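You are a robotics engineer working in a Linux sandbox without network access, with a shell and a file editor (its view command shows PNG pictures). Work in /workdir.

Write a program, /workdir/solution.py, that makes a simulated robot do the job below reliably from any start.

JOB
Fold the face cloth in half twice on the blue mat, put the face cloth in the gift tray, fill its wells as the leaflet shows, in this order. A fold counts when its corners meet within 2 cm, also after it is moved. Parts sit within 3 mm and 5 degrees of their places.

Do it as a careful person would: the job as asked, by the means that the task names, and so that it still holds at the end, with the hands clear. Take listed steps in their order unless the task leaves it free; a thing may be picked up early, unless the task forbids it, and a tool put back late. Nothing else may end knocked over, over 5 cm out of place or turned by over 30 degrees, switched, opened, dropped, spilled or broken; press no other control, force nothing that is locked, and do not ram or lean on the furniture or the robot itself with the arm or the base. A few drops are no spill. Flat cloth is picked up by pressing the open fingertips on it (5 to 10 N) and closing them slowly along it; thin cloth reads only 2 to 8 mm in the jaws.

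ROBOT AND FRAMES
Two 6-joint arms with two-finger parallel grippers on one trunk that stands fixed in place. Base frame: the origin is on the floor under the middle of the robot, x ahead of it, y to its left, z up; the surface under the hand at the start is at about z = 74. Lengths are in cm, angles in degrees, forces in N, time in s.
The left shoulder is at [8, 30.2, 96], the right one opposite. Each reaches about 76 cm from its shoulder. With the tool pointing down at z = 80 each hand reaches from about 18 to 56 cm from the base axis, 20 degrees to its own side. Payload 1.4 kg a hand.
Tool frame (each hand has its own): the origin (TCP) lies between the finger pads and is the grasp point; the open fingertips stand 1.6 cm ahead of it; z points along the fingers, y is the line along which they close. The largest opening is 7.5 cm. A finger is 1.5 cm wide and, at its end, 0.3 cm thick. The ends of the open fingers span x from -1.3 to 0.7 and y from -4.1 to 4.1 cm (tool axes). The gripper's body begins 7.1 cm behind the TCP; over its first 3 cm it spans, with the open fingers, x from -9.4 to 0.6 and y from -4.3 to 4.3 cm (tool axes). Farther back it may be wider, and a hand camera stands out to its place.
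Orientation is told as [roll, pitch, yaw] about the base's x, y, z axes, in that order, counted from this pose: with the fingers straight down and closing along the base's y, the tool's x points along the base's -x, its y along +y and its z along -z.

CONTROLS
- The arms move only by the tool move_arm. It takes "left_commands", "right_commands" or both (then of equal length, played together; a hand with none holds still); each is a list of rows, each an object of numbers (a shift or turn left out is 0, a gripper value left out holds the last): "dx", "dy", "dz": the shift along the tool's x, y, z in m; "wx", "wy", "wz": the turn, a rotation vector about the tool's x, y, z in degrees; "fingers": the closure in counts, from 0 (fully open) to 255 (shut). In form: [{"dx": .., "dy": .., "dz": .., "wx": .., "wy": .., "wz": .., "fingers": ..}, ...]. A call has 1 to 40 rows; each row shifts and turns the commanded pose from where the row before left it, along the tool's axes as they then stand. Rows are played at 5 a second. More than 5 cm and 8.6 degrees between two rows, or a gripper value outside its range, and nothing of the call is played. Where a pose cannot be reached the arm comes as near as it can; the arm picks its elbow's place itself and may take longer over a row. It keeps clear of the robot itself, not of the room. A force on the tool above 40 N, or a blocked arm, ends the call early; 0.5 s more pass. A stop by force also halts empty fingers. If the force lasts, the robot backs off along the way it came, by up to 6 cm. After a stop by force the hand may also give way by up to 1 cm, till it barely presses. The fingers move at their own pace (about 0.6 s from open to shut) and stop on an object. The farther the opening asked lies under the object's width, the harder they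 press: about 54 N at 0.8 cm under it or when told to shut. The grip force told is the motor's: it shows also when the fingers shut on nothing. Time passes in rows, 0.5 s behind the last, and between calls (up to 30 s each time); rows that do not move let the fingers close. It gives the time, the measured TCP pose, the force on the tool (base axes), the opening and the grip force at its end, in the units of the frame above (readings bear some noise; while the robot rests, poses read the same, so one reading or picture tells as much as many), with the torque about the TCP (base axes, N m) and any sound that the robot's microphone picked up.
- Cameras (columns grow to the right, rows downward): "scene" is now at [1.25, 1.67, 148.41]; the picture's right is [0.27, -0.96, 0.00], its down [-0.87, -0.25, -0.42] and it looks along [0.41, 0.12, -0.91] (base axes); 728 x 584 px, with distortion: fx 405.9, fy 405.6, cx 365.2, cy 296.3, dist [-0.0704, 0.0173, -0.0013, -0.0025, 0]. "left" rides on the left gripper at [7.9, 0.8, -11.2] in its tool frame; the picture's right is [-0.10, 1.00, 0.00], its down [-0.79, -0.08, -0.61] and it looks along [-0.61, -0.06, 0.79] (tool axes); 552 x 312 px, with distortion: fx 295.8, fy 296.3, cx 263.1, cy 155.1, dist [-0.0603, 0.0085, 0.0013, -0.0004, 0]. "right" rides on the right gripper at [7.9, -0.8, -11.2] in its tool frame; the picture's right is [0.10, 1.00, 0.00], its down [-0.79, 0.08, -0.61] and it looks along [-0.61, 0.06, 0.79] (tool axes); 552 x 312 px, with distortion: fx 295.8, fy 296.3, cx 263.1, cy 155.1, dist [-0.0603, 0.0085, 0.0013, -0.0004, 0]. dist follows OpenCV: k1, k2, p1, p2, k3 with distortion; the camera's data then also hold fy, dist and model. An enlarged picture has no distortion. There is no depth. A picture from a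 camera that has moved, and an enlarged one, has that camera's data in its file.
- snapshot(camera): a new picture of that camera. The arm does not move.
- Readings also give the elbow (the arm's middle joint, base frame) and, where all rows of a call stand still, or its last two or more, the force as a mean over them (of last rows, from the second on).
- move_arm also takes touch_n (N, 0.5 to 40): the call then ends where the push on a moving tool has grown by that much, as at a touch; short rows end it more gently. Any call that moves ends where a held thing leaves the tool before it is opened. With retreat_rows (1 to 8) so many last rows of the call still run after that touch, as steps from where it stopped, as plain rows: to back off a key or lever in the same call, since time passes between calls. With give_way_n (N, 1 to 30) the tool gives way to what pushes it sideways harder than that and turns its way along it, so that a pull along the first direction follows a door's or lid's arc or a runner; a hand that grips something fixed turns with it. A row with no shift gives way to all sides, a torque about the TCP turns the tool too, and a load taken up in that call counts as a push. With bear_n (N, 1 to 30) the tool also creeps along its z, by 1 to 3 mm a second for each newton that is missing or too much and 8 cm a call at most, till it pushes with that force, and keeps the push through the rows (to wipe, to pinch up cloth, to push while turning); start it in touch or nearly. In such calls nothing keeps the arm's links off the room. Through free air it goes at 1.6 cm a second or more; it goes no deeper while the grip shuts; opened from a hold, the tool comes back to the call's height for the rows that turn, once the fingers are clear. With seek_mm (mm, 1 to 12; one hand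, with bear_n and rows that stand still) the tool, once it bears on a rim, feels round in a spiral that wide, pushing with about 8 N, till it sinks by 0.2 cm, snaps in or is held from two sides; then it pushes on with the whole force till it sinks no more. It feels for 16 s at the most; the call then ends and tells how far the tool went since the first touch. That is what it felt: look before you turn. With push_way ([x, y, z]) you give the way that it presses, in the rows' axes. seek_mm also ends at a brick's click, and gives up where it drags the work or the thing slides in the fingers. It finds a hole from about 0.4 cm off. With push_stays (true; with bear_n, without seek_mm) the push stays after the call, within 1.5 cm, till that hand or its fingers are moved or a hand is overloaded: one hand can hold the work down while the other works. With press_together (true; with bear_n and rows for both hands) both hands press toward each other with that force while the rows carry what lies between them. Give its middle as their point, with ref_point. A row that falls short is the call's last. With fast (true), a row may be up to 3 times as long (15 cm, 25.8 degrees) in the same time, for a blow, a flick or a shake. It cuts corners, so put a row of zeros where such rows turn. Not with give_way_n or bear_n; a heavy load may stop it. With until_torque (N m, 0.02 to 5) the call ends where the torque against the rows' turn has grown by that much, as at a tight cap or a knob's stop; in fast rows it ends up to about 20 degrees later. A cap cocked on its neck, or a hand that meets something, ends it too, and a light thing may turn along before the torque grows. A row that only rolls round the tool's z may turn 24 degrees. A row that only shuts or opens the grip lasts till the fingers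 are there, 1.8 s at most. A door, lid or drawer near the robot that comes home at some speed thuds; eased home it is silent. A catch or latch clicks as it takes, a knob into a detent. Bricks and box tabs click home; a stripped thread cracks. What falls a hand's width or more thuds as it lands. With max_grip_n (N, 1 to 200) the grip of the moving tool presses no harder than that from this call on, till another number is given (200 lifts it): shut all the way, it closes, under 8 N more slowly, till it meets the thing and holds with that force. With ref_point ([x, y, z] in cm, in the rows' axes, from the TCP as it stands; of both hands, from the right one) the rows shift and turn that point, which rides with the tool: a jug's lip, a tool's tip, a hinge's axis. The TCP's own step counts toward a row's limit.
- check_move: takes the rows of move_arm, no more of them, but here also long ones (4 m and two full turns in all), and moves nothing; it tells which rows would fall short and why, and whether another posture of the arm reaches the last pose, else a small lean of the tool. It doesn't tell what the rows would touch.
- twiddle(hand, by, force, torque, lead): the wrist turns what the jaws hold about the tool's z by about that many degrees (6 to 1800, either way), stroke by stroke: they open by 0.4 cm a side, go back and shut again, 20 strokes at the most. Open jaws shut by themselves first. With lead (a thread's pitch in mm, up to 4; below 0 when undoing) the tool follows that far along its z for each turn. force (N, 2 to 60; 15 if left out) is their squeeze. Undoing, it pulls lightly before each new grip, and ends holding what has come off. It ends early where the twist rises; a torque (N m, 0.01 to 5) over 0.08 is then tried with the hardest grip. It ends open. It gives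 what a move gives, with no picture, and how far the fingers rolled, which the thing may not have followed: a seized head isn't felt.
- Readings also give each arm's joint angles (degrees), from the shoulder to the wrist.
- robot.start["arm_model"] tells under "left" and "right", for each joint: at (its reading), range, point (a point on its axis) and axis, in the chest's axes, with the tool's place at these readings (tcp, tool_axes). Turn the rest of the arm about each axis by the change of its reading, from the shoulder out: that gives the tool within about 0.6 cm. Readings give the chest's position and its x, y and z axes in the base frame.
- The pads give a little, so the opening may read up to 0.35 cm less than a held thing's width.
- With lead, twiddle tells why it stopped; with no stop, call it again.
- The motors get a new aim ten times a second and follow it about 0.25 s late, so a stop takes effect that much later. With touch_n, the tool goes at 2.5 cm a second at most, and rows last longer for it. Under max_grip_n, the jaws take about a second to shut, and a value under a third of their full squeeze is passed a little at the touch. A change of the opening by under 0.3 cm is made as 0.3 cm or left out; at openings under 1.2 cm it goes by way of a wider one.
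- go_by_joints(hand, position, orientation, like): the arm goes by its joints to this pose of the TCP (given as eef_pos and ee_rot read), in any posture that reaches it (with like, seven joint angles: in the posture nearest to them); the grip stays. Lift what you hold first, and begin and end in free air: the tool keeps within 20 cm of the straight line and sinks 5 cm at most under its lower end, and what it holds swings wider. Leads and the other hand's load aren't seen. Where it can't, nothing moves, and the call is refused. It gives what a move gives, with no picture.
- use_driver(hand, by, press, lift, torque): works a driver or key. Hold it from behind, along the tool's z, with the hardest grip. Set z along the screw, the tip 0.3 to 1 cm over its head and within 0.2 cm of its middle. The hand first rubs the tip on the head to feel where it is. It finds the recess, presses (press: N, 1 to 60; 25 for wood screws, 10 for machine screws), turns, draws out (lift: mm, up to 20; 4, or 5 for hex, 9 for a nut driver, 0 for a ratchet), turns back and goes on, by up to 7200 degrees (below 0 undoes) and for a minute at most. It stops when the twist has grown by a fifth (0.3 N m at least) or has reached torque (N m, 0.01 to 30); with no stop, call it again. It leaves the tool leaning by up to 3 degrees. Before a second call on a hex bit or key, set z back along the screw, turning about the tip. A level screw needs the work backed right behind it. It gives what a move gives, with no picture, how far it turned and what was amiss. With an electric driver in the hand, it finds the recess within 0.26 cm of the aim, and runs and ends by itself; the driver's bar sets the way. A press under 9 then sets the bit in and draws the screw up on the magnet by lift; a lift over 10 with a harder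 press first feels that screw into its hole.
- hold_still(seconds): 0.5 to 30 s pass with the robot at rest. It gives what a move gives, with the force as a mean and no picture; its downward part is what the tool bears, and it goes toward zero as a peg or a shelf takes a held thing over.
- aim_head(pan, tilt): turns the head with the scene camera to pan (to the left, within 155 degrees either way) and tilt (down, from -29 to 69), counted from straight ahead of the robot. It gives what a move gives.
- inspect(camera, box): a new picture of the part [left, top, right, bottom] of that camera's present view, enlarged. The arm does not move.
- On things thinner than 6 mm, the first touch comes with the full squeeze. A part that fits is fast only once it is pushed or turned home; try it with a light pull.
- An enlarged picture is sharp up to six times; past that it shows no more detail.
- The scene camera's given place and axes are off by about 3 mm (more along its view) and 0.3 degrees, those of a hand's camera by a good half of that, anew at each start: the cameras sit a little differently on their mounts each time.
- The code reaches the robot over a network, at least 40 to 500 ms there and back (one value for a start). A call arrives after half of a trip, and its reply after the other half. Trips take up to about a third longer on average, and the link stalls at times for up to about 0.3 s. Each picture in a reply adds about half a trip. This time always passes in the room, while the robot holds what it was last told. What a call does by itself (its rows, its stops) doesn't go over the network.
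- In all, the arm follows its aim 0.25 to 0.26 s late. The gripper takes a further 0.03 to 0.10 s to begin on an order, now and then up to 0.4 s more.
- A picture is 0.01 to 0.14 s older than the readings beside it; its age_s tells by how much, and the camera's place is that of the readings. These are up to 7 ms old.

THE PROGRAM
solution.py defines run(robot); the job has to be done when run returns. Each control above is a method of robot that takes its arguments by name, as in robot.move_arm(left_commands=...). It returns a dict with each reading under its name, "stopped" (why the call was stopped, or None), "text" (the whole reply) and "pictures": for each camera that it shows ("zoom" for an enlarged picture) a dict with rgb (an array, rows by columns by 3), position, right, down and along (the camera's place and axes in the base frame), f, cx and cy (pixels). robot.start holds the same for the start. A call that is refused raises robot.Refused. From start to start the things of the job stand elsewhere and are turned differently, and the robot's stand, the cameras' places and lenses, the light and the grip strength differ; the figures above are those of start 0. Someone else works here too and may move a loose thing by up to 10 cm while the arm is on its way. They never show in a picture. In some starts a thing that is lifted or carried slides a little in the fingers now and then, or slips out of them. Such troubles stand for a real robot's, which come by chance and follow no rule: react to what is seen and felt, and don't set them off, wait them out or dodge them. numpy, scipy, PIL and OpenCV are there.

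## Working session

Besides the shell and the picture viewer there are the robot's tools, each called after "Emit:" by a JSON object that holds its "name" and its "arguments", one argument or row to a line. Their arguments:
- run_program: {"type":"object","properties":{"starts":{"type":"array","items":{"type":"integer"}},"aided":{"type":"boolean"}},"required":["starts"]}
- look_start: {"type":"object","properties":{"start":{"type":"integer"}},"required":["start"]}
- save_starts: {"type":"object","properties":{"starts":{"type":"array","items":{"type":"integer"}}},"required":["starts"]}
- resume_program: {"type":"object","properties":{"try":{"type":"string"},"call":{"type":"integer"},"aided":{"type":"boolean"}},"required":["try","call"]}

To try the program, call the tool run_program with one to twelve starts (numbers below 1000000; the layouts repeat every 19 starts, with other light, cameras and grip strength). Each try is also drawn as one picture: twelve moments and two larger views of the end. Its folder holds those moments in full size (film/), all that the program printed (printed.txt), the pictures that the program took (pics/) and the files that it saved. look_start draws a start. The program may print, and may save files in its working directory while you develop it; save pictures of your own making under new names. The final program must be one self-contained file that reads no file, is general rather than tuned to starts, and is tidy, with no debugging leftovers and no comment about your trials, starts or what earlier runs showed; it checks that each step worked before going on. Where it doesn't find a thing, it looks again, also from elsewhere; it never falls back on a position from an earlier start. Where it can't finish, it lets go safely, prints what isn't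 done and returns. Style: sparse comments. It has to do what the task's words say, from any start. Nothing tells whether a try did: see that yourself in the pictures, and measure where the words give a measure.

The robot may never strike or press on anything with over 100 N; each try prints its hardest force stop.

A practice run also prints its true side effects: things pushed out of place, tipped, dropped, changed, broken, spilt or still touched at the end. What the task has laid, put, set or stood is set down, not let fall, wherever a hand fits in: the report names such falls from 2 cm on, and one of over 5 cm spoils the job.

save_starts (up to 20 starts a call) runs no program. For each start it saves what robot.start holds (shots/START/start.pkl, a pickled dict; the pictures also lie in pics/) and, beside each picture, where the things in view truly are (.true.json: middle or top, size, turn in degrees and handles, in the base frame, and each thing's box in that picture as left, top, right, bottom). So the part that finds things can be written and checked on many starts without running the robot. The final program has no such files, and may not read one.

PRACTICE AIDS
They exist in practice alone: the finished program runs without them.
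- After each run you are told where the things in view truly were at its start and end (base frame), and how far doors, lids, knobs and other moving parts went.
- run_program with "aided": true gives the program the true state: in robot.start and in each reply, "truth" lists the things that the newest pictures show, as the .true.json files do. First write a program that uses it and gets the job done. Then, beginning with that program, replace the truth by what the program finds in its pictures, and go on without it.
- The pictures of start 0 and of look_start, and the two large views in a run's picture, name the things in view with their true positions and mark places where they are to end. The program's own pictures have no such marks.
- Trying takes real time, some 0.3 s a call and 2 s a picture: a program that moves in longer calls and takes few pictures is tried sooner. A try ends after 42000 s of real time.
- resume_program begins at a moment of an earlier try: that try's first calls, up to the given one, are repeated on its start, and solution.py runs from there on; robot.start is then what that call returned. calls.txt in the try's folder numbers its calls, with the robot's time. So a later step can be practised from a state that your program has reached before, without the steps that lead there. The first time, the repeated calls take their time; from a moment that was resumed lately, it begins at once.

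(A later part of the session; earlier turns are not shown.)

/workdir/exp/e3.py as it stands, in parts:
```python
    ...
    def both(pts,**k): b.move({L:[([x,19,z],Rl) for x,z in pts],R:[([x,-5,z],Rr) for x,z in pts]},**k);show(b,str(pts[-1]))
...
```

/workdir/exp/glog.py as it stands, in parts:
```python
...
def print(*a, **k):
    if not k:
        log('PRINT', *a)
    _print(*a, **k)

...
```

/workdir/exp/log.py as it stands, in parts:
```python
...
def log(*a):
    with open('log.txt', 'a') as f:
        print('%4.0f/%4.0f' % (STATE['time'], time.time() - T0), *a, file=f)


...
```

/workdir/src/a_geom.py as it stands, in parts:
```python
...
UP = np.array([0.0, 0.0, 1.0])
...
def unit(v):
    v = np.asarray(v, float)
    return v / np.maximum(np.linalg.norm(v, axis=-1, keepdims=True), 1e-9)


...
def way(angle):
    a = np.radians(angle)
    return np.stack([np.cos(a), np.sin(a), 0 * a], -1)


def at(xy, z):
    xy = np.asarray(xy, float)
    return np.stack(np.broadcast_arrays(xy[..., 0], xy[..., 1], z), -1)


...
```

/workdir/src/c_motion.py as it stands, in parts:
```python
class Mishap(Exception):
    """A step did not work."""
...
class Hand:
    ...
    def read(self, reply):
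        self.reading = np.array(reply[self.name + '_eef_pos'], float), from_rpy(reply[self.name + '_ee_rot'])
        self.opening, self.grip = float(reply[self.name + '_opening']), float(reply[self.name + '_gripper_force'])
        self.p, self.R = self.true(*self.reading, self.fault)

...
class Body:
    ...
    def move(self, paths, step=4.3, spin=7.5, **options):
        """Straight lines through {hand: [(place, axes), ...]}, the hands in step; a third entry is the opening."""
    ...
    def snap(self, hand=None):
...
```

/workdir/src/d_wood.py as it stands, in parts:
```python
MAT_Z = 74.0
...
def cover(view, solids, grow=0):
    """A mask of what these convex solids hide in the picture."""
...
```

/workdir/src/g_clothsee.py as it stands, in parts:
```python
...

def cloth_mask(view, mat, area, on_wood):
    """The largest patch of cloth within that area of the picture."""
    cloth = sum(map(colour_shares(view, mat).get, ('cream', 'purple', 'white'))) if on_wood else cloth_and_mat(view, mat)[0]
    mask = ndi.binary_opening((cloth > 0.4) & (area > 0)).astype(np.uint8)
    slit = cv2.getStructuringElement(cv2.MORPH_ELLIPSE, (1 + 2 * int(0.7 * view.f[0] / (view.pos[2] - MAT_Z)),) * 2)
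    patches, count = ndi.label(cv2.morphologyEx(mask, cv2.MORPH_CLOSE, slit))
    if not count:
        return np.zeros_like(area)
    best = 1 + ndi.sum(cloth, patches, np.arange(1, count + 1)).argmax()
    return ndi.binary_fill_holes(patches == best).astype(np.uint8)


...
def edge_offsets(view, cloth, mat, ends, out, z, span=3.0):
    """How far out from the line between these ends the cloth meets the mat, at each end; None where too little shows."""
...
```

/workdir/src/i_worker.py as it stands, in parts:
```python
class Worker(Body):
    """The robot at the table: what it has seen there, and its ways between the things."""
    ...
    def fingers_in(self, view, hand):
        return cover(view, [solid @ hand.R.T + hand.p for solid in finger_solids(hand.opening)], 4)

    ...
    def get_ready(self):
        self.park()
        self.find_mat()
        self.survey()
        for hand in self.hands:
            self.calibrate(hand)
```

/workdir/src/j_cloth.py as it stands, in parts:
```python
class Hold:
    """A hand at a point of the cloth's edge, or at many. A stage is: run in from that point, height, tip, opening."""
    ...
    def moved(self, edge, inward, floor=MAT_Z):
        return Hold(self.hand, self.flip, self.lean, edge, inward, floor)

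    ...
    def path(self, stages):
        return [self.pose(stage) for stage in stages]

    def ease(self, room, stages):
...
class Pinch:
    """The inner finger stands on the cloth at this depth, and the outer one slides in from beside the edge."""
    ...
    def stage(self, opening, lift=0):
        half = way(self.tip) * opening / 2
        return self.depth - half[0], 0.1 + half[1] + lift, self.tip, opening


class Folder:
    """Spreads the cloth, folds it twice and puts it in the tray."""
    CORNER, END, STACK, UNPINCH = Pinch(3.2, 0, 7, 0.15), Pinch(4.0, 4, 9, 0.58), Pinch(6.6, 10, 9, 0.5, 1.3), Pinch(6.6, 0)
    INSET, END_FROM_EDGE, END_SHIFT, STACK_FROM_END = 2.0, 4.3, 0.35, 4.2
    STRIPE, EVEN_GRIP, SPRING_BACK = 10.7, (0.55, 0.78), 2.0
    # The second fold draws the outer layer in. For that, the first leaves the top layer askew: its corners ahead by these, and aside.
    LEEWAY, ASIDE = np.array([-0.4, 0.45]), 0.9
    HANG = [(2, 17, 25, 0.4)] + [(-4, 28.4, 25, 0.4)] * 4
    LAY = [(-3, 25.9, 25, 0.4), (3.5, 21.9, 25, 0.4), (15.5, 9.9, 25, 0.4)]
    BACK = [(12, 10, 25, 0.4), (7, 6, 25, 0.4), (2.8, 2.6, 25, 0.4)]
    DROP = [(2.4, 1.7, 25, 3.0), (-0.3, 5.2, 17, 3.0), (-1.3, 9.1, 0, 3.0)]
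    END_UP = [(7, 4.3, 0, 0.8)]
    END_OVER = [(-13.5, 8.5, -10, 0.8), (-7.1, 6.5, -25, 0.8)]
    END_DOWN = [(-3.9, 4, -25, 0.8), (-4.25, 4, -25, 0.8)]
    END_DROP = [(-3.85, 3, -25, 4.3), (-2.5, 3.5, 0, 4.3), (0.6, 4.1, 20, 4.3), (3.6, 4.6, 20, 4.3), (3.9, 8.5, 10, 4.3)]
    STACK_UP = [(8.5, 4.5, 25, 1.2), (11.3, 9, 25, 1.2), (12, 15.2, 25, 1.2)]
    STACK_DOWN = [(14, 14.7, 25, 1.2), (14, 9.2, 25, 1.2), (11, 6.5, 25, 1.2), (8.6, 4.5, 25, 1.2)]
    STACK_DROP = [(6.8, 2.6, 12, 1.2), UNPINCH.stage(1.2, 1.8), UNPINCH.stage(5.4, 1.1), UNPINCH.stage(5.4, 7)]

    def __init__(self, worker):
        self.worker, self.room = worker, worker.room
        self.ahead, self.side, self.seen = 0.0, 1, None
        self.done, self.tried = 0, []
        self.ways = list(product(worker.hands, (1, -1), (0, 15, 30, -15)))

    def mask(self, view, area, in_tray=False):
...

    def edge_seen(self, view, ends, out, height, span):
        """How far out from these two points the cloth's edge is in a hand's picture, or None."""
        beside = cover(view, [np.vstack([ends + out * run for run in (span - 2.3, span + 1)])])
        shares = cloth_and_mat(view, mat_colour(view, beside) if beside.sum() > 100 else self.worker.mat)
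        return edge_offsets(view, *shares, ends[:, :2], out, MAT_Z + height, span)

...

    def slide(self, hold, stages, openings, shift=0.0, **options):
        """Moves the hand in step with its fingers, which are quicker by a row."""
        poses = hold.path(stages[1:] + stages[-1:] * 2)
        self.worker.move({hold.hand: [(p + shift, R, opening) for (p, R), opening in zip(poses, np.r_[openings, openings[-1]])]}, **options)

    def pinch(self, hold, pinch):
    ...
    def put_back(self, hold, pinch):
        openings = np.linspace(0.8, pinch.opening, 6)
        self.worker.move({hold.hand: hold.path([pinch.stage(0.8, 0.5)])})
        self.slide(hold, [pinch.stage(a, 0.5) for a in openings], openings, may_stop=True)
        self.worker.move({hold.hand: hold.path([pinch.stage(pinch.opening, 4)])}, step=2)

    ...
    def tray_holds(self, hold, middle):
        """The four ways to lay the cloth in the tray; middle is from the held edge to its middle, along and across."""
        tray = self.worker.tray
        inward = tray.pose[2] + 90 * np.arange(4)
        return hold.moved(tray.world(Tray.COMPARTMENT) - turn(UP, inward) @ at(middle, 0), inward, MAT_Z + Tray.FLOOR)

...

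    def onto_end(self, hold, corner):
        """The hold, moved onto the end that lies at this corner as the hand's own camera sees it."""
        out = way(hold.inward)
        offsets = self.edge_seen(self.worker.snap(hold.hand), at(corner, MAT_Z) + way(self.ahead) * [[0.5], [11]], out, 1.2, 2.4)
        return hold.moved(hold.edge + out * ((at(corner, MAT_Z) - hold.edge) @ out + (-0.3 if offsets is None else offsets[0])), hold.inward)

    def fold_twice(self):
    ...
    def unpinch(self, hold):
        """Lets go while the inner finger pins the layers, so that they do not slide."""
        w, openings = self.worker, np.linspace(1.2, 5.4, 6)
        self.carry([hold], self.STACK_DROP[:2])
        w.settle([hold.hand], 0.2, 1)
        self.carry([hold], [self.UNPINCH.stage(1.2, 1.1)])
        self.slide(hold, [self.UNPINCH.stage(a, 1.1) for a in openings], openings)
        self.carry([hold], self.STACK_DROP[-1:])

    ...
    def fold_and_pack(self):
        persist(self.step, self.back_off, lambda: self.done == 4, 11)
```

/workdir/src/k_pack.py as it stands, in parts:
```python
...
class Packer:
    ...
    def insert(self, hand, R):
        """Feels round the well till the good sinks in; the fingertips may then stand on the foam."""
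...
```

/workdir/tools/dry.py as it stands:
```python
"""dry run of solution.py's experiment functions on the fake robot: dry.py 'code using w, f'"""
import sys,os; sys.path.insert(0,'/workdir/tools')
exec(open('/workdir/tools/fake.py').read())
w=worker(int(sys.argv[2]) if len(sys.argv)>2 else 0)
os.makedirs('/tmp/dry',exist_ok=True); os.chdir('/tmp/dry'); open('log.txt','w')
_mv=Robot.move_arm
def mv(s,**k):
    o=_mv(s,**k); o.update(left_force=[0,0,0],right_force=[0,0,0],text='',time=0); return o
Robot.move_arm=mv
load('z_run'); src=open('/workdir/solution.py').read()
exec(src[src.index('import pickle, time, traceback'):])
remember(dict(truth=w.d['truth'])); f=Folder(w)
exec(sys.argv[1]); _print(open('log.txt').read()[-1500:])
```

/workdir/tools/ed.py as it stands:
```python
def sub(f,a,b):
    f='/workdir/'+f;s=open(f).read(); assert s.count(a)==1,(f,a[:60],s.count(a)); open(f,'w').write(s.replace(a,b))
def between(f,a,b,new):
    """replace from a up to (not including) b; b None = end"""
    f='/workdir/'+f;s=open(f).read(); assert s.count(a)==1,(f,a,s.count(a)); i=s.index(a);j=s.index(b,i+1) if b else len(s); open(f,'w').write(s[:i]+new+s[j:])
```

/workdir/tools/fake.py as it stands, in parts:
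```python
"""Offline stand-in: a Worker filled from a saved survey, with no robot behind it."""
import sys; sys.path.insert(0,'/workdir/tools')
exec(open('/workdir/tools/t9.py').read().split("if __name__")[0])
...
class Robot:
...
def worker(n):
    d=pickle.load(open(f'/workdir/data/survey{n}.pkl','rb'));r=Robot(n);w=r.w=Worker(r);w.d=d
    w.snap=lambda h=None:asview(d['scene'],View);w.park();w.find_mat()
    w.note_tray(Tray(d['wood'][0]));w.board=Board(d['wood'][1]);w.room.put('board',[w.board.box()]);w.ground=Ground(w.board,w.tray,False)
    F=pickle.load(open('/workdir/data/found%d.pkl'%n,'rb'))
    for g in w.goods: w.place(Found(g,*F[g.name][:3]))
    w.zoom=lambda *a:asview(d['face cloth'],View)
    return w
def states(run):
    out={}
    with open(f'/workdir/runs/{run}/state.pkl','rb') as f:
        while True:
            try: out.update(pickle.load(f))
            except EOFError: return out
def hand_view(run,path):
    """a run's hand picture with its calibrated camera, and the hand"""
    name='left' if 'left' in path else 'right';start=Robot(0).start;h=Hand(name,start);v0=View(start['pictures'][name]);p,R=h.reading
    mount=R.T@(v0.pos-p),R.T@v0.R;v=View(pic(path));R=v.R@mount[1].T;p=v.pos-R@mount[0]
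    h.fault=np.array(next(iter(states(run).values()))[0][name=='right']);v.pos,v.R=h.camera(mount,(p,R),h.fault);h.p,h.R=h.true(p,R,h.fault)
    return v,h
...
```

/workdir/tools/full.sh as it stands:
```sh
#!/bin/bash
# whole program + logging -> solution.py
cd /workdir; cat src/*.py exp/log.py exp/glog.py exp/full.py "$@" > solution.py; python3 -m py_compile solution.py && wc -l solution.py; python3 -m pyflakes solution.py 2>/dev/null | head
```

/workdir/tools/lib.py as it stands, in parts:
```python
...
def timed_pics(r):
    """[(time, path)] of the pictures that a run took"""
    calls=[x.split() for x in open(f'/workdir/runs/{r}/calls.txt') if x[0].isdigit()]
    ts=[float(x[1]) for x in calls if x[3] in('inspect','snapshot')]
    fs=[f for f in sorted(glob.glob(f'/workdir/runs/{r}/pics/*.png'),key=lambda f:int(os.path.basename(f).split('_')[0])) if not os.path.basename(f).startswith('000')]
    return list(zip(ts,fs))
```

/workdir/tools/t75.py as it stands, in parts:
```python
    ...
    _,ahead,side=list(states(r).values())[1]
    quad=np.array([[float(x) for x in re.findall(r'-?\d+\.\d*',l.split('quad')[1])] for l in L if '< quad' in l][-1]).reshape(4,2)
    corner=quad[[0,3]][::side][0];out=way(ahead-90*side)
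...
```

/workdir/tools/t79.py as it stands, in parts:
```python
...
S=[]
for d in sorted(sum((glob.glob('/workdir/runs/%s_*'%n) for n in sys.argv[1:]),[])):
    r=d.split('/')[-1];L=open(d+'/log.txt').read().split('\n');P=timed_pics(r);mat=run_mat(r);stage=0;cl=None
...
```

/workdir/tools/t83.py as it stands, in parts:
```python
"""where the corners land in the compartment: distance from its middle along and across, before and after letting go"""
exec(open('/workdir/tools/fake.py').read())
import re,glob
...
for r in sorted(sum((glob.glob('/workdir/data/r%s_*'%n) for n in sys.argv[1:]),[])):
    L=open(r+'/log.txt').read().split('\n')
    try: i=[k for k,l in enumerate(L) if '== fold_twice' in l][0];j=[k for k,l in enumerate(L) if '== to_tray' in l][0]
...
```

```bash
cd /workdir && cp -r src old/src_034 && cat > /tmp/e.py <<'EOF'
import sys; sys.path.insert(0,'/workdir/tools')
from ed import *
f='src/j_cloth.py'
between(f,"    def edge_seen(","    def slide(",'''    def edge_seen(self, hand, ends, out, height):
        """How far out from these two points the hand's camera sees the cloth's edge, or None."""
        view = self.worker.snap(hand)
        shown = self.worker.fingers_in(view, hand) == 0
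        cloth = warm_share(view, shown & (cover(view, [ends + out * [[[-3.2]], [[4.2]]]]) > 0))
        return edge_offsets(view, cloth * shown, (1 - cloth) * shown, ends[:, :2], out, MAT_Z + height, 3.2)

    def sighted(self, hold, height):
        """The hold, moved onto the cloth's edge as the hand's own camera sees it."""
        out = -way(hold.inward)
        offsets = self.edge_seen(hold.hand, hold.edge + np.cross(UP, out) * [[-1.8], [1.8]], out, height)
        if offsets is None or abs(offsets.mean()) > 2.2:
            raise Mishap('the edge of the cloth is not where it was')
        return hold.moved(hold.edge + out * offsets.mean(), hold.inward)

''')
sub(f,"cover(view, [ends + out * [[[-3.2]], [[4.2]]]])","cover(view, [np.vstack([ends - 3.2 * out, ends + 4.2 * out])])")
sub(f,"""        openings = np.linspace(0.8, pinch.opening, 6)
        self.worker.move({hold.hand: hold.path([pinch.stage(0.8, 0.5)])})
        self.slide(hold, [pinch.stage(a, 0.5) for a in openings], openings, may_stop=True)
""","""        openings, lift = np.linspace(0.8, pinch.opening, 6), 0.5 if hold.hand.opening > 0.15 else 4
        self.worker.move({hold.hand: hold.path([pinch.stage(0.8, lift)])})
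        self.slide(hold, [pinch.stage(a, lift) for a in openings], openings, may_stop=True)
""")
sub(f,"0.1 + half[1] + lift","0.1 + abs(half[1]) + lift")
sub(f,"Pinch(6.6, 0)","Pinch(6.6, -20)")
sub(f,"INSET, END_FROM_EDGE, END_SHIFT, STACK_FROM_END = 2.0, 4.3, 0.35, 4.2","INSET, END_FROM_EDGE, END_SHIFT, STACK_FROM_END = 2.0, 4.3, 0.0, 4.2")
sub(f,"STRIPE, EVEN_GRIP, SPRING_BACK = 10.7, (0.55, 0.78), 2.0","STRIPE, EVEN_GRIP, SPRING_BACK, END_RUN = 10.7, (0.55, 0.78), 1.0, {1: 0.2, -1: -0.7}")
sub(f,"np.array([-0.4, 0.45]), 0.9","np.array([0.0, 0.0]), 0.9")
sub(f,"UNPINCH.stage(1.2, 1.8), UNPINCH.stage(5.4, 1.1), UNPINCH.stage(5.4, 7)]","UNPINCH.stage(1.2, 2.6), UNPINCH.stage(5.4, 1.9), UNPINCH.stage(5.4, 8)]")
sub(f,"[self.UNPINCH.stage(1.2, 1.1)]","[self.UNPINCH.stage(1.2, 1.9)]")
sub(f,"[self.UNPINCH.stage(a, 1.1) for","[self.UNPINCH.stage(a, 1.9) for")
sub(f,"""        offsets = self.edge_seen(self.worker.snap(hold.hand), at(corner, MAT_Z) + way(self.ahead) * [[0.5], [11]], out, 1.2, 2.4)
        return hold.moved(hold.edge + out * ((at(corner, MAT_Z) - hold.edge) @ out + (-0.3 if offsets is None else offsets[0])), hold.inward)
""","""        offsets = self.edge_seen(hold.hand, at(corner, MAT_Z) + way(self.ahead) * [[0.5], [11]], out, 1.2)
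        run = (at(corner, MAT_Z) - hold.edge) @ out + (-0.3 if offsets is None else offsets[0])
        return hold.moved(hold.edge + out * (run + self.END_RUN[self.side]), hold.inward)
""")
sub('src/g_clothsee.py','''def cloth_mask(''','''def warm_share(view, area):
    """For each pixel, from 0 to 1, whether its hue is that of the cloth or of the mat; that area shows both."""
    red, green, blue = np.moveaxis(cv2.GaussianBlur(view.rgb, (0, 0), 1.0) + 2.0, -1, 0)
    warmth = np.log(red * red / (green * blue))
    cold, warm = np.percentile(warmth[area] if area.any() else warmth, (12, 80))
    return np.clip(2 * (warmth - cold) / np.clip(warm - cold, 0.4, 0.8) - 0.5, 0, 1)


def cloth_mask(''')
EOF
python3 /tmp/e.py && cat > tools/t84.py <<'EOF'
"""onto_end with the present edge_seen on saved pictures"""
exec(open('/workdir/tools/fake.py').read())
import re,glob
np.set_printoptions(precision=2,suppress=True,linewidth=200)
for d in sorted(sum((glob.glob('/workdir/runs/%s_*'%n) for n in sys.argv[1:]),[])):
    r=d.split('/')[-1];L=open(d+'/log.txt').read().split('\n');P=timed_pics(r)
    i=[k for k,l in enumerate(L) if 'onto_end' in l][0];l=L[i];t=float(l.split('/')[0])
    _,ahead,side=list(states(r).values())[1]
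    quad=np.array([[float(x) for x in re.findall(r'-?\d+\.\d*',l.split('quad')[1])] for l in L[:i] if '< quad' in l][-1]).reshape(4,2)
    corner=quad[[0,3]][::side][0];out=way(ahead-90*side)
    v,h=hand_view(r,min((p for p in P if 'left' in p[1] or 'right' in p[1]),key=lambda p:abs(p[0]-t))[1]);h.opening=0.7
    w=Worker(Robot(0));w.snap=lambda h:v;f=Folder(w);e=f.edge_seen(h,at(corner,MAT_Z)+way(ahead)*[[0.5],[11]],out,1.2)
    goal=corner+unit(quad[[1,2]]-quad[[0,3]])[::side][0]*4.3
    print(r[-3:],l.split()[-1],None if e is None else '%.2f'%((corner-goal)@out[:2]+e[0]),end=' | ')
EOF
python3 tools/t84.py 033 034; cat exp/e14.py | tail -12
```

```text
171 -0.45 -0.11 | 173 -0.06 -0.07 | 175 0.09 0.07 | 176 -0.33 -0.38 | 177 -0.19 -0.28 | 179 -0.06 -0.09 | 181 0.02 -0.03 | 183 -0.57 -0.52 | 184 -0.17 -0.26 | 186 -0.48 -0.47 | 187 0.41 0.45 | 189 -0.42 -0.44 | 190 -1.02 -1.04 | 191 -0.26 -0.25 | 193 0.04 0.03 | 194 -0.50 -0.55 | 197 -0.13 -0.17 | 198 -0.37 -0.38 | 199 -0.25 -0.33 | 201 0.29 0.30 | 204 -0.10 -0.13 | 206 0.05 0.07 | 207 -0.69 -0.71 | 208 -0.07 None |         done += run
        in_tray(self, 'knock %.1f' % done)


Folder.knock_up = knock_up


def _run(robot):
    w = Worker(robot)
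    f = Folder(w)
    w.get_ready()
    f.fold_and_pack()
```

```bash
cd /workdir && cat > /tmp/e.py <<'EOF'
import sys; sys.path.insert(0,'/workdir/tools')
from ed import *
f='src/j_cloth.py'
sub(f,"""        if offsets is None or abs(offsets.mean()) > 2.2:
            raise Mishap('the edge of the cloth is not where it was')
        return hold.moved(""","""        if offsets is None:
            return hold
        if abs(offsets.mean()) > 2.2:
            raise Mishap('the edge of the cloth is not where it was')
        return hold.moved(""")
EOF
python3 /tmp/e.py; cat > exp/cloth.py <<'EOF'


def _run(robot):
    w = Worker(robot)
    f = Folder(w)
    w.get_ready()
    f.fold_and_pack()
EOF
tools/full.sh exp/cloth.py; cat tools/dry1.txt | head -30; python3 tools/dry.py "$(cat tools/dry1.txt)" 0 2>&1 | tail -15
```

```text
2479 solution.py
Folder.END.least=Folder.STACK.least=0
Worker.tray_moved=lambda s,h=():False
Folder.unmoved=lambda s:True
w.snap=lambda h=None:asview(w.d['scene'],View)
L=[]
def lc(s,o,a):
    L[:]=[o+way(a+90*k)[:2]*14 for k in (-1,1)];return np.array(L)
Folder.laid_corners=lc
it=iter([np.array([1.,2.]),np.array([0.,0.]),np.array([1.,1.])])
Folder.corner_leads=lambda s,c:next(it)
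f.fold_once();_print('fold1',w.robot.calls,w.robot.rows,f.side,f.ahead,L)
o=way(f.ahead)[:2]
Folder.quad=lambda s,n,l:np.array([L[0],L[0]+15*o,L[1]+15*o,L[1]])
it2=iter([np.array([.5,.5]),np.array([.6,.5])]*19)
_es=Folder.edge_seen
def es(s,*a):
    _es(s,*a);return next(it2)
Folder.edge_seen=es
f.fold_twice();_print('fold2',w.robot.calls,w.robot.rows)
m=np.mean(L,0);a,b=(L[0],m) if f.side>0 else (m,L[1])
Folder.quad=lambda s,n,l:np.array([a,a+15*o,b+15*o,b])
Folder.check_in_tray=lambda s:None
f.to_tray();_print('tray',w.robot.calls,w.robot.rows)
   0/  12    1r  r[33.7 11.7 78.5] e[0 0 0] Fz0 o0.40 
   0/  12 < pinch True
   0/  12    12r  r[39.9 11.7 90.6] e[0 0 0] Fz0 o0.40 
   0/  12    15r  r[ 42.1 -12.1  90.6] e[0 0 0] Fz0 o0.40 
   0/  12    10r  r[ 36.8 -12.5  80.4] e[0 0 0] Fz0 o0.40 
   0/  12    7r  r[ 35.4 -12.7  78.9] e[0 0 0] Fz0 o0.40 
   0/  12    1r  r[ 35.4 -12.7  78.2] e[0 0 0] Fz0 o0.40 
   0/  12    7r  r[ 33.4 -12.8  78.9] e[0 0 0] Fz0 o5.40 
   0/  12    5r  r[ 33.4 -12.8  85. ] e[0 0 0] Fz0 o5.40 
   0/  12 > back_off
   0/  12    1r  r[ 33.4 -12.8  85. ] e[0 0 0] Fz0 o4.00 
   0/  12    1r  r[ 33.4 -12.8  86. ] e[0 0 0] Fz0 o4.00 
   0/  12    18r  r[ 25.7 -43.8  98. ] e[0 0 0] Fz0 o4.00 
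   0/  12 == to_tray [[46.9,34.5,74.4],[40.1,27.3,74.3],[44.8,13.0,74.3],[54.4,34.1,74.4]] o0.34 t79.8 1 1-0(-6.8 -7.2) 3-0(7.5 -0.4) max 9.9
```

```bash
cd /workdir && cat > tools/t85.py <<'EOF'
"""ease of the lay-down in the tray for each layout"""
exec(open('/workdir/tools/fake.py').read())
for n in map(int,sys.argv[1:]):
    w=worker(n);f=Folder(w);out=[]
    for tip,lift in ((0,1.1),(-20,1.9)):
        U=Pinch(6.6,tip);drop=[(6.8,2.6,12,1.2),U.stage(1.2,lift+.7),U.stage(5.4,lift),U.stage(5.4,lift+6)]
        for side in (1,-1):
            e=[(f.tray_holds(Hold(*how,np.zeros(2),0.),(7.2+(2 if tip==0 else 1),side*2.8)).ease(w.room,f.STACK_DOWN[:2]+drop)-abs(how[2])/60).max() for how in f.ways]
            out.append('%.1f/%.1f'%(max(e[:8]),max(e[8:])))
    print(n,*out,flush=True)
EOF
(python3 tools/t85.py 0 1 2 3 4 5 6 7 8 9 > /tmp/a.txt &  python3 tools/t85.py 10 11 12 13 14 15 16 17 18 > /tmp/b.txt; wait); cat /tmp/a.txt /tmp/b.txt
```

```text
0 0.8/0.8 0.8/0.8 1.1/1.8 1.5/1.8
1 0.5/0.8 0.8/0.8 1.5/1.8 1.5/1.8
2 0.8/0.8 0.8/0.8 1.5/1.8 1.7/1.2
3 0.8/0.8 0.8/0.8 1.1/1.8 1.1/1.8
4 0.5/0.8 0.8/0.8 1.1/1.8 0.6/1.8
5 0.8/0.8 0.8/0.8 1.5/1.8 1.5/1.8
6 0.3/0.8 0.5/0.8 0.1/1.8 1.1/1.8
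7 0.3/0.8 0.5/0.8 1.1/1.8 1.4/1.8
8 0.5/0.8 0.5/0.8 0.2/1.8 1.1/1.8
9 0.8/0.8 0.8/0.8 1.5/1.8 1.8/1.8
10 0.8/0.8 0.8/0.8 1.5/1.5 1.5/1.5
11 0.3/0.8 0.5/0.8 0.5/1.5 0.3/1.3
12 0.8/0.8 0.8/0.8 1.5/1.5 1.8/1.6
13 0.3/0.8 0.5/0.8 1.1/1.8 1.1/1.8
14 0.3/0.8 0.5/0.8 1.1/1.8 1.1/1.8
15 0.8/0.8 0.8/0.8 1.5/1.8 1.8/1.8
16 0.5/0.8 0.8/0.8 0.8/1.8 0.9/1.8
17 0.5/0.8 0.8/0.8 1.4/1.8 1.4/1.6
18 0.5/0.8 0.8/0.8 1.1/1.8 1.5/1.8
```

Emit:
{"name": "run_program", "arguments": {
  "starts": [209,210,211,213,215,217,219,220,222,223,225,227],
  "aided": true
}}

```text
start 209: the program ran to its end; ended at 344 s after 188 calls; force stops 0; side effects: none; picture: runs/035_start209/film.png
truly, at the start (base frame, cm): face cloth middle [45.6, 27.1, 76.1], its own corners [[46.9, 34.5, 74.4], [40.1, 27.3, 74.3], [44.8, 13.0, 74.3], [54.4, 34.1, 74.4]], 34% lying open; blue mat top [57.2, 22.0, 74.0], turned 90.0 degrees; gift tray top [37.0, -9.7, 74.5], turned 95.0 degrees; gift tray middle [43.5, -9.1, 75.4], turned -85.0 degrees; bath oil bottle middle [40.7, 49.9, 78.7], turned -36.0 degrees; balm tin middle [43.1, 42.6, 75.4], turned 86.0 degrees; bath fizzer middle [44.4, 63.6, 76.5], turned 33.0 degrees; lilac soap middle [51.5, 64.0, 77.2], turned -8.0 degrees; nail brush middle [48.8, 44.1, 76.2], turned -83.0 degrees; goods board middle [40.9, 57.4, 74.4], turned -93.0 degrees
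truly, at the end (base frame, cm): face cloth middle [41.1, -2.2, 75.8], its own corners [[33.8, -6.9, 76.7], [34.5, -8.4, 74.8], [35.0, -9.2, 75.3], [33.6, -8.2, 75.6]], 26% lying open; blue mat top [57.2, 22.0, 74.0], turned 90.0 degrees; gift tray top [41.3, -1.9, 74.5], turned 95.0 degrees; gift tray middle [47.8, -1.4, 75.4], turned -85.0 degrees; bath oil bottle middle [40.7, 49.9, 78.7], turned -36.0 degrees; balm tin middle [43.1, 42.6, 75.4], turned 86.0 degrees; bath fizzer middle [44.4, 63.6, 76.5], turned 33.0 degrees; lilac soap middle [51.5, 64.0, 77.2], turned -8.0 degrees; nail brush middle [48.8, 44.1, 76.2], turned -83.0 degrees; teal t-shirt middle [42.2, -79.0, 76.2], its own corners (two of the hem, then the upper outer ends) [[37.1, -81.3, 74.3], [42.6, -78.4, 74.2], [45.4, -85.2, 74.1], [37.8, -67.5, 74.1]], the middle of its top edge [46.7, -75.5, 74.2], 22% lying open

start 210: the program ran to its end; ended at 226 s after 140 calls; force stops 0; side effects: none; picture: runs/035_start210/film.png
truly, at the start (base frame, cm): face cloth middle [34.3, 17.5, 76.2], its own corners [[35.4, 25.1, 74.8], [28.9, 17.5, 74.3], [34.0, 3.3, 74.3], [42.2, 24.9, 74.4]], 33% lying open; blue mat top [52.2, 22.0, 74.0], turned 90.0 degrees; gift tray top [28.3, -13.9, 74.5], turned 93.0 degrees; gift tray middle [34.8, -13.6, 75.4], turned -87.0 degrees; bath oil bottle middle [30.9, 39.8, 77.8], turned 45.0 degrees; balm tin middle [29.3, 50.2, 76.3], turned 160.0 degrees; bath fizzer middle [21.6, 63.4, 76.5], turned 139.0 degrees; lilac soap middle [44.6, 64.3, 77.2], turned 126.0 degrees; nail brush middle [42.6, 43.8, 76.4], turned 56.0 degrees; goods board middle [33.0, 55.0, 74.4], turned -90.0 degrees
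truly, at the end (base frame, cm): face cloth middle [28.3, -14.2, 75.8], its own corners [[20.8, -19.3, 76.7], [21.6, -19.6, 74.8], [21.8, -20.2, 75.3], [20.6, -20.6, 75.6]], 27% lying open; blue mat top [52.2, 22.0, 74.0], turned 90.0 degrees; gift tray top [28.3, -13.9, 74.5], turned 93.0 degrees; gift tray middle [34.8, -13.6, 75.4], turned -87.0 degrees; bath oil bottle middle [30.9, 39.8, 77.8], turned 45.0 degrees; balm tin middle [29.3, 50.2, 76.3], turned 160.0 degrees; bath fizzer middle [21.6, 63.4, 76.5], turned 139.0 degrees; lilac soap middle [44.6, 64.3, 77.2], turned 126.0 degrees; nail brush middle [42.6, 43.8, 76.4], turned 56.0 degrees; teal t-shirt middle [37.2, -79.0, 76.2], its own corners (two of the hem, then the upper outer ends) [[32.1, -81.3, 74.3], [37.6, -78.4, 74.2], [40.4, -85.2, 74.1], [32.8, -67.5, 74.1]], the middle of its top edge [41.7, -75.5, 74.2], 22% lying open

start 211: the program ran to its end; ended at 295 s after 160 calls; force stops 0; side effects: none; picture: runs/035_start211/film.png
truly, at the start (base frame, cm): face cloth middle [37.6, 26.1, 76.2], its own corners [[39.1, 33.0, 74.3], [32.2, 25.8, 74.3], [38.3, 12.5, 74.8], [45.4, 33.9, 74.4]], 33% lying open; blue mat top [52.2, 32.0, 74.0], turned 90.0 degrees; gift tray top [26.8, 0.9, 74.5], turned 96.0 degrees; gift tray middle [33.3, 1.6, 75.4], turned -84.0 degrees; bath oil bottle middle [38.3, 64.3, 78.7], turned 126.0 degrees; balm tin middle [34.3, 51.0, 75.4], turned 40.0 degrees; bath fizzer middle [30.9, 69.9, 76.5], turned 87.0 degrees; lilac soap middle [42.8, 74.5, 77.2], turned -133.0 degrees; nail brush middle [28.9, 59.2, 76.6], turned 22.0 degrees; goods board middle [33.5, 64.6, 74.4], turned -85.0 degrees
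truly, at the end (base frame, cm): face cloth middle [26.7, 0.5, 75.8], its own corners [[19.6, -4.7, 76.5], [19.8, -5.4, 74.8], [20.1, -5.9, 75.3], [19.4, -5.5, 75.8]], 26% lying open; blue mat top [52.2, 32.0, 74.0], turned 90.0 degrees; gift tray top [26.8, 0.9, 74.5], turned 96.0 degrees; gift tray middle [33.3, 1.6, 75.4], turned -84.0 degrees; bath oil bottle middle [38.3, 64.3, 78.7], turned 126.0 degrees; balm tin middle [34.3, 51.0, 75.4], turned 40.0 degrees; bath fizzer middle [30.9, 69.9, 76.5], turned 87.0 degrees; lilac soap middle [42.8, 74.5, 77.2], turned -133.0 degrees; nail brush middle [28.9, 59.2, 76.6], turned 22.0 degrees; teal t-shirt middle [37.2, -69.0, 76.2], its own corners (two of the hem, then the upper outer ends) [[32.1, -71.3, 74.3], [37.6, -68.4, 74.2], [40.4, -75.2, 74.1], [32.8, -57.5, 74.1]], the middle of its top edge [41.7, -65.5, 74.2], 22% lying open

start 213: the program ran to its end; ended at 330 s after 156 calls; force stops 0; side effects: none; picture: runs/035_start213/film.png
truly, at the start (base frame, cm): face cloth middle [38.9, 7.5, 76.0], its own corners [[41.4, 14.5, 74.3], [33.5, 8.8, 74.3], [36.0, -6.6, 74.3], [49.2, 13.2, 74.4]], 35% lying open; blue mat top [52.2, 12.0, 74.0], turned 90.0 degrees; gift tray top [28.5, -18.9, 74.5], turned 98.0 degrees; gift tray middle [35.0, -18.0, 75.4], turned -82.0 degrees; bath oil bottle middle [27.8, 30.5, 77.8], turned 175.0 degrees; balm tin middle [36.3, 29.6, 75.4], turned -171.0 degrees; bath fizzer middle [40.6, 51.4, 76.5], turned -91.0 degrees; lilac soap middle [27.6, 53.6, 77.2], turned -163.0 degrees; nail brush middle [34.5, 36.7, 76.6], turned 157.0 degrees; goods board middle [35.8, 45.3, 74.4], turned -90.0 degrees
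truly, at the end (base frame, cm): face cloth middle [28.3, -19.4, 75.7], its own corners [[21.9, -25.4, 76.6], [22.9, -26.8, 74.8], [23.1, -26.9, 75.4], [21.9, -26.6, 75.7]], 26% lying open; blue mat top [52.2, 12.0, 74.0], turned 90.0 degrees; gift tray top [28.5, -18.9, 74.5], turned 98.0 degrees; gift tray middle [35.0, -18.0, 75.4], turned -82.0 degrees; bath oil bottle middle [27.8, 30.5, 77.8], turned 175.0 degrees; balm tin middle [36.3, 29.6, 75.4], turned -171.0 degrees; bath fizzer middle [40.6, 51.4, 76.5], turned -91.0 degrees; lilac soap middle [27.6, 53.6, 77.2], turned -163.0 degrees; nail brush middle [34.5, 36.7, 76.6], turned 157.0 degrees

start 215: the program ran to its end; ended at 246 s after 144 calls; force stops 0; side effects: none; picture: runs/035_start215/film.png
truly, at the start (base frame, cm): face cloth middle [38.9, 13.5, 76.2], its own corners [[39.0, 21.3, 74.7], [33.6, 13.0, 74.3], [41.7, -0.3, 74.3], [46.5, 21.3, 74.5]], 33% lying open; blue mat top [52.2, 12.0, 74.0], turned 90.0 degrees; gift tray top [30.9, -19.9, 74.5], turned 79.0 degrees; gift tray middle [37.2, -21.2, 75.4], turned -101.0 degrees; bath oil bottle middle [32.7, 29.2, 77.8], turned 142.0 degrees; balm tin middle [43.2, 27.7, 75.4], turned -120.0 degrees; bath fizzer middle [25.2, 49.8, 76.5], turned -57.0 degrees; lilac soap middle [39.6, 54.0, 77.2], turned -158.0 degrees; nail brush middle [43.1, 45.7, 76.6], turned 8.0 degrees; goods board middle [37.8, 46.6, 74.4], turned -83.0 degrees
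truly, at the end (base frame, cm): face cloth middle [30.4, -20.0, 75.7], its own corners [[22.9, -24.3, 76.7], [23.3, -25.3, 74.8], [22.9, -25.5, 75.3], [22.6, -25.8, 76.0]], 26% lying open; blue mat top [52.2, 12.0, 74.0], turned 90.0 degrees; gift tray top [30.9, -19.9, 74.5], turned 79.0 degrees; gift tray middle [37.2, -21.2, 75.4], turned -101.0 degrees; bath oil bottle middle [32.7, 29.2, 77.8], turned 142.0 degrees; balm tin middle [43.2, 27.7, 75.4], turned -120.0 degrees; bath fizzer middle [25.2, 49.8, 76.5], turned -57.0 degrees; lilac soap middle [39.6, 54.0, 77.2], turned -158.0 degrees; nail brush middle [43.1, 45.7, 76.6], turned 8.0 degrees

start 217: the program ran to its end; ended at 318 s after 162 calls; force stops 0; side effects: none; picture: runs/035_start217/film.png
truly, at the start (base frame, cm): face cloth middle [34.2, 9.8, 76.2], its own corners [[36.8, 16.9, 74.8], [28.9, 10.5, 74.3], [31.7, -4.2, 74.3], [43.5, 15.4, 74.4]], 33% lying open; blue mat top [52.2, 12.0, 74.0], turned 90.0 degrees; gift tray top [32.2, -21.6, 74.5], turned 91.0 degrees; gift tray middle [38.7, -21.5, 75.4], turned -89.0 degrees; bath oil bottle middle [42.5, 29.4, 77.8], turned 71.0 degrees; balm tin middle [32.7, 27.6, 75.4], turned 137.0 degrees; bath fizzer middle [20.2, 55.8, 76.2], turned -132.0 degrees; lilac soap middle [43.4, 55.9, 77.0], turned -76.0 degrees; nail brush middle [24.9, 33.7, 76.3], turned -118.0 degrees; goods board middle [34.1, 45.4, 74.4], turned -91.0 degrees
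truly, at the end (base frame, cm): face cloth middle [31.3, -22.0, 75.7], its own corners [[24.9, -27.5, 77.0], [24.2, -28.0, 74.8], [24.5, -28.7, 75.3], [24.6, -28.9, 76.0]], 26% lying open; blue mat top [52.2, 12.0, 74.0], turned 90.0 degrees; gift tray top [32.2, -21.6, 74.5], turned 91.0 degrees; gift tray middle [38.7, -21.5, 75.4], turned -89.0 degrees; bath oil bottle middle [42.5, 29.4, 77.8], turned 71.0 degrees; balm tin middle [32.7, 27.6, 75.4], turned 137.0 degrees; bath fizzer middle [20.2, 55.8, 76.2], turned -132.0 degrees; lilac soap middle [43.4, 55.9, 77.0], turned -76.0 degrees; nail brush middle [24.9, 33.7, 76.3], turned -118.0 degrees

start 219: the program ran to its end; ended at 268 s after 146 calls; force stops 0; side effects: none; picture: runs/035_start219/film.png
truly, at the start (base frame, cm): face cloth middle [41.5, 27.1, 76.3], its own corners [[46.2, 32.1, 74.3], [37.1, 29.1, 74.3], [36.1, 14.2, 74.3], [51.7, 30.0, 74.4]], 31% lying open; blue mat top [62.2, 27.0, 74.0], turned 90.0 degrees; gift tray top [40.9, -1.0, 74.5], turned 73.0 degrees; gift tray middle [47.1, -3.0, 75.4], turned -107.0 degrees; bath oil bottle middle [43.0, 58.2, 78.7], turned -131.0 degrees; balm tin middle [35.7, 51.4, 76.3], turned -60.0 degrees; bath fizzer middle [42.0, 64.5, 76.5], turned 114.0 degrees; lilac soap middle [49.2, 65.7, 77.2], turned 178.0 degrees; nail brush middle [44.5, 48.4, 76.4], turned 105.0 degrees; goods board middle [43.5, 59.6, 74.4], turned -91.0 degrees
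truly, at the end (base frame, cm): face cloth middle [40.9, -0.1, 75.7], its own corners [[36.6, 7.5, 76.4], [35.8, 7.2, 74.8], [35.4, 7.2, 75.4], [36.1, 7.9, 75.8]], 26% lying open; blue mat top [62.2, 27.0, 74.0], turned 90.0 degrees; gift tray top [40.9, -1.0, 74.5], turned 73.0 degrees; gift tray middle [47.1, -3.0, 75.4], turned -107.0 degrees; bath oil bottle middle [43.0, 58.2, 78.7], turned -131.0 degrees; balm tin middle [35.7, 51.4, 76.3], turned -60.0 degrees; bath fizzer middle [42.0, 64.5, 76.5], turned 114.0 degrees; lilac soap middle [49.2, 65.7, 77.2], turned 178.0 degrees; nail brush middle [44.5, 48.4, 76.4], turned 105.0 degrees; teal t-shirt middle [47.2, -74.0, 76.2], its own corners (two of the hem, then the upper outer ends) [[42.2, -76.3, 74.3], [47.6, -73.4, 74.2], [50.5, -80.2, 74.1], [42.8, -62.5, 74.1]], the middle of its top edge [51.7, -70.5, 74.2], 22% lying open

start 220: the program ran to its end; ended at 305 s after 164 calls; force stops 0; side effects: none; picture: runs/035_start220/film.png
truly, at the start (base frame, cm): face cloth middle [38.2, 19.2, 76.2], its own corners [[37.5, 26.8, 74.3], [33.0, 17.9, 74.3], [42.8, 5.6, 74.3], [44.3, 28.1, 74.5]], 33% lying open; blue mat top [52.2, 17.0, 74.0], turned 90.0 degrees; gift tray top [26.0, -17.1, 74.5], turned 87.0 degrees; gift tray middle [32.5, -17.3, 75.4], turned -93.0 degrees; bath oil bottle middle [44.3, 44.1, 78.7], turned -103.0 degrees; balm tin middle [29.5, 42.0, 76.3], turned 19.0 degrees; bath fizzer middle [22.0, 57.6, 76.5], turned 40.0 degrees; lilac soap middle [44.4, 57.4, 77.2], turned 151.0 degrees; nail brush middle [44.8, 32.7, 75.7], turned 145.0 degrees; goods board middle [32.7, 49.1, 74.4], turned -88.0 degrees
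truly, at the end (base frame, cm): face cloth middle [26.0, -17.1, 75.7], its own corners [[17.4, -18.5, 74.8], [19.6, -23.1, 74.8], [19.7, -23.0, 75.4], [17.0, -22.1, 74.9]], 30% lying open; blue mat top [52.2, 17.0, 74.0], turned 90.0 degrees; gift tray top [26.0, -17.1, 74.5], turned 87.0 degrees; gift tray middle [32.5, -17.3, 75.4], turned -93.0 degrees; bath oil bottle middle [44.3, 44.1, 78.7], turned -103.0 degrees; balm tin middle [29.5, 42.0, 76.3], turned 19.0 degrees; bath fizzer middle [22.0, 57.6, 76.5], turned 40.0 degrees; lilac soap middle [44.4, 57.4, 77.2], turned 151.0 degrees; nail brush middle [44.8, 32.7, 75.7], turned 145.0 degrees

start 222: the program ran to its end; ended at 347 s after 162 calls; force stops 0; side effects: none; picture: runs/035_start222/film.png
truly, at the start (base frame, cm): face cloth middle [38.1, 2.6, 76.1], its own corners [[40.6, 9.6, 74.6], [32.6, 3.9, 74.3], [35.4, -9.6, 77.2], [47.4, 8.6, 74.4]], 33% lying open; blue mat top [52.2, 12.0, 74.0], turned 90.0 degrees; gift tray top [28.7, -19.6, 74.5], turned 88.0 degrees; gift tray middle [35.2, -19.8, 75.4], turned -92.0 degrees; bath oil bottle middle [29.7, 30.3, 75.6], turned -3.0 degrees; balm tin middle [32.9, 27.0, 75.4], turned -143.0 degrees; bath fizzer middle [44.7, 52.5, 76.5], turned 172.0 degrees; nail brush middle [42.6, 45.2, 76.6], turned 162.0 degrees; goods board middle [33.0, 45.3, 74.4], turned -94.0 degrees
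truly, at the end (base frame, cm): face cloth middle [28.3, -19.5, 75.8], its own corners [[21.5, -24.5, 76.8], [21.5, -26.1, 74.8], [21.6, -26.0, 75.4], [21.2, -25.7, 76.0]], 25% lying open; blue mat top [52.2, 12.0, 74.0], turned 90.0 degrees; gift tray top [28.7, -19.6, 74.5], turned 88.0 degrees; gift tray middle [35.2, -19.8, 75.4], turned -92.0 degrees; bath oil bottle middle [29.7, 30.3, 75.6], turned -3.0 degrees; balm tin middle [32.9, 27.0, 75.4], turned -143.0 degrees; bath fizzer middle [44.7, 52.5, 76.5], turned 172.0 degrees; lilac soap middle [15.5, 55.6, 75.2], turned -86.0 degrees; nail brush middle [42.6, 45.2, 76.6], turned 162.0 degrees

start 223: the program ran to its end; ended at 233 s after 144 calls; force stops 0; side effects: none; picture: runs/035_start223/film.png
truly, at the start (base frame, cm): face cloth middle [40.7, 14.9, 76.1], its own corners [[43.8, 22.1, 74.5], [35.3, 16.6, 74.3], [37.4, 1.2, 74.3], [50.2, 19.7, 74.4]], 34% lying open; blue mat top [52.2, 17.0, 74.0], turned 90.0 degrees; gift tray top [29.1, -18.8, 74.5], turned 90.0 degrees; gift tray middle [35.6, -18.7, 75.4], turned -90.0 degrees; bath oil bottle middle [36.1, 50.5, 78.7], turned -37.0 degrees; balm tin middle [38.3, 34.9, 75.9], turned 85.0 degrees; bath fizzer middle [31.2, 57.5, 76.5], turned -31.0 degrees; lilac soap middle [43.5, 58.6, 75.2], turned -30.0 degrees; nail brush middle [25.9, 37.6, 76.3], turned 70.0 degrees; goods board middle [34.7, 47.5, 74.4], turned -106.0 degrees; gift set leaflet middle [68.7, 15.8, 87.3], turned -106.0 degrees
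truly, at the end (base frame, cm): face cloth middle [28.9, -19.0, 75.7], its own corners [[22.3, -24.6, 76.8], [21.9, -24.8, 74.8], [22.5, -25.9, 75.2], [21.7, -25.4, 75.9]], 26% lying open; blue mat top [52.2, 17.0, 74.0], turned 90.0 degrees; gift tray top [29.1, -18.8, 74.5], turned 90.0 degrees; gift tray middle [35.6, -18.7, 75.4], turned -90.0 degrees; bath oil bottle middle [36.1, 50.5, 78.7], turned -37.0 degrees; balm tin middle [38.3, 34.9, 75.9], turned 85.0 degrees; bath fizzer middle [31.2, 57.5, 76.5], turned -31.0 degrees; lilac soap middle [43.5, 58.6, 75.2], turned -30.0 degrees; nail brush middle [25.9, 37.6, 76.3], turned 70.0 degrees

start 225: the program ran to its end; ended at 227 s after 139 calls; force stops 0; side effects: none; picture: runs/035_start225/film.png
truly, at the start (base frame, cm): face cloth middle [34.6, 18.7, 76.3], its own corners [[35.7, 26.1, 74.6], [29.8, 18.2, 74.3], [36.5, 4.6, 74.3], [41.9, 26.3, 74.4]], 31% lying open; blue mat top [52.2, 17.0, 74.0], turned 90.0 degrees; gift tray top [26.8, -15.3, 74.5], turned 94.0 degrees; gift tray middle [33.3, -14.8, 75.4], turned -86.0 degrees; bath oil bottle middle [36.0, 32.5, 77.8], turned -102.0 degrees; balm tin middle [28.3, 32.9, 75.4], turned -1.0 degrees; bath fizzer middle [18.6, 51.9, 76.5], turned 138.0 degrees; lilac soap middle [26.0, 55.2, 77.2], turned 159.0 degrees; nail brush middle [43.2, 37.1, 76.3], turned -54.0 degrees; goods board middle [31.5, 48.8, 74.4], turned -90.0 degrees
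truly, at the end (base frame, cm): face cloth middle [26.2, -15.5, 75.7], its own corners [[19.8, -20.9, 77.1], [19.6, -21.7, 74.8], [19.4, -22.3, 75.3], [19.5, -22.5, 76.2]], 27% lying open; blue mat top [52.2, 17.0, 74.0], turned 90.0 degrees; gift tray top [26.8, -15.3, 74.5], turned 94.0 degrees; gift tray middle [33.3, -14.8, 75.4], turned -86.0 degrees; bath oil bottle middle [36.0, 32.5, 77.8], turned -102.0 degrees; balm tin middle [28.3, 32.9, 75.4], turned -1.0 degrees; bath fizzer middle [18.6, 51.9, 76.5], turned 138.0 degrees; lilac soap middle [26.0, 55.2, 77.2], turned 159.0 degrees; nail brush middle [43.2, 37.1, 76.3], turned -54.0 degrees

start 227: the program ran to its end; ended at 268 s after 155 calls; force stops 0; side effects: none; picture: runs/035_start227/film.png
truly, at the start (base frame, cm): face cloth middle [42.5, 12.3, 76.4], its own corners [[42.9, 20.1, 74.4], [38.2, 11.6, 74.3], [45.6, -1.2, 74.3], [49.3, 20.3, 74.4]], 31% lying open; blue mat top [52.2, 17.0, 74.0], turned 90.0 degrees; gift tray top [29.3, -10.7, 74.5], turned 77.0 degrees; gift tray middle [35.6, -12.1, 75.4], turned -103.0 degrees; bath oil bottle middle [40.2, 32.9, 77.8], turned -117.0 degrees; balm tin middle [43.2, 39.1, 75.9], turned 92.0 degrees; bath fizzer middle [18.3, 55.4, 76.1], turned 65.0 degrees; lilac soap middle [47.5, 58.2, 77.0], turned -136.0 degrees; nail brush middle [36.6, 49.2, 76.6], turned 7.0 degrees; goods board middle [33.0, 50.0, 74.4], turned -90.0 degrees
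truly, at the end (base frame, cm): face cloth middle [29.0, -10.3, 75.8], its own corners [[20.7, -13.1, 76.8], [20.8, -14.3, 75.0], [20.8, -14.5, 75.6], [20.8, -15.4, 76.2]], 27% lying open; blue mat top [52.2, 17.0, 74.0], turned 90.0 degrees; gift tray top [29.3, -10.7, 74.5], turned 77.0 degrees; gift tray middle [35.6, -12.1, 75.4], turned -103.0 degrees; bath oil bottle middle [40.0, 33.0, 77.8], turned -117.0 degrees; balm tin middle [43.2, 39.1, 75.9], turned 92.0 degrees; bath fizzer middle [18.3, 55.4, 76.1], turned 65.0 degrees; lilac soap middle [47.5, 58.2, 77.0], turned -136.0 degrees; nail brush middle [36.6, 49.2, 76.6], turned 7.0 degrees
```

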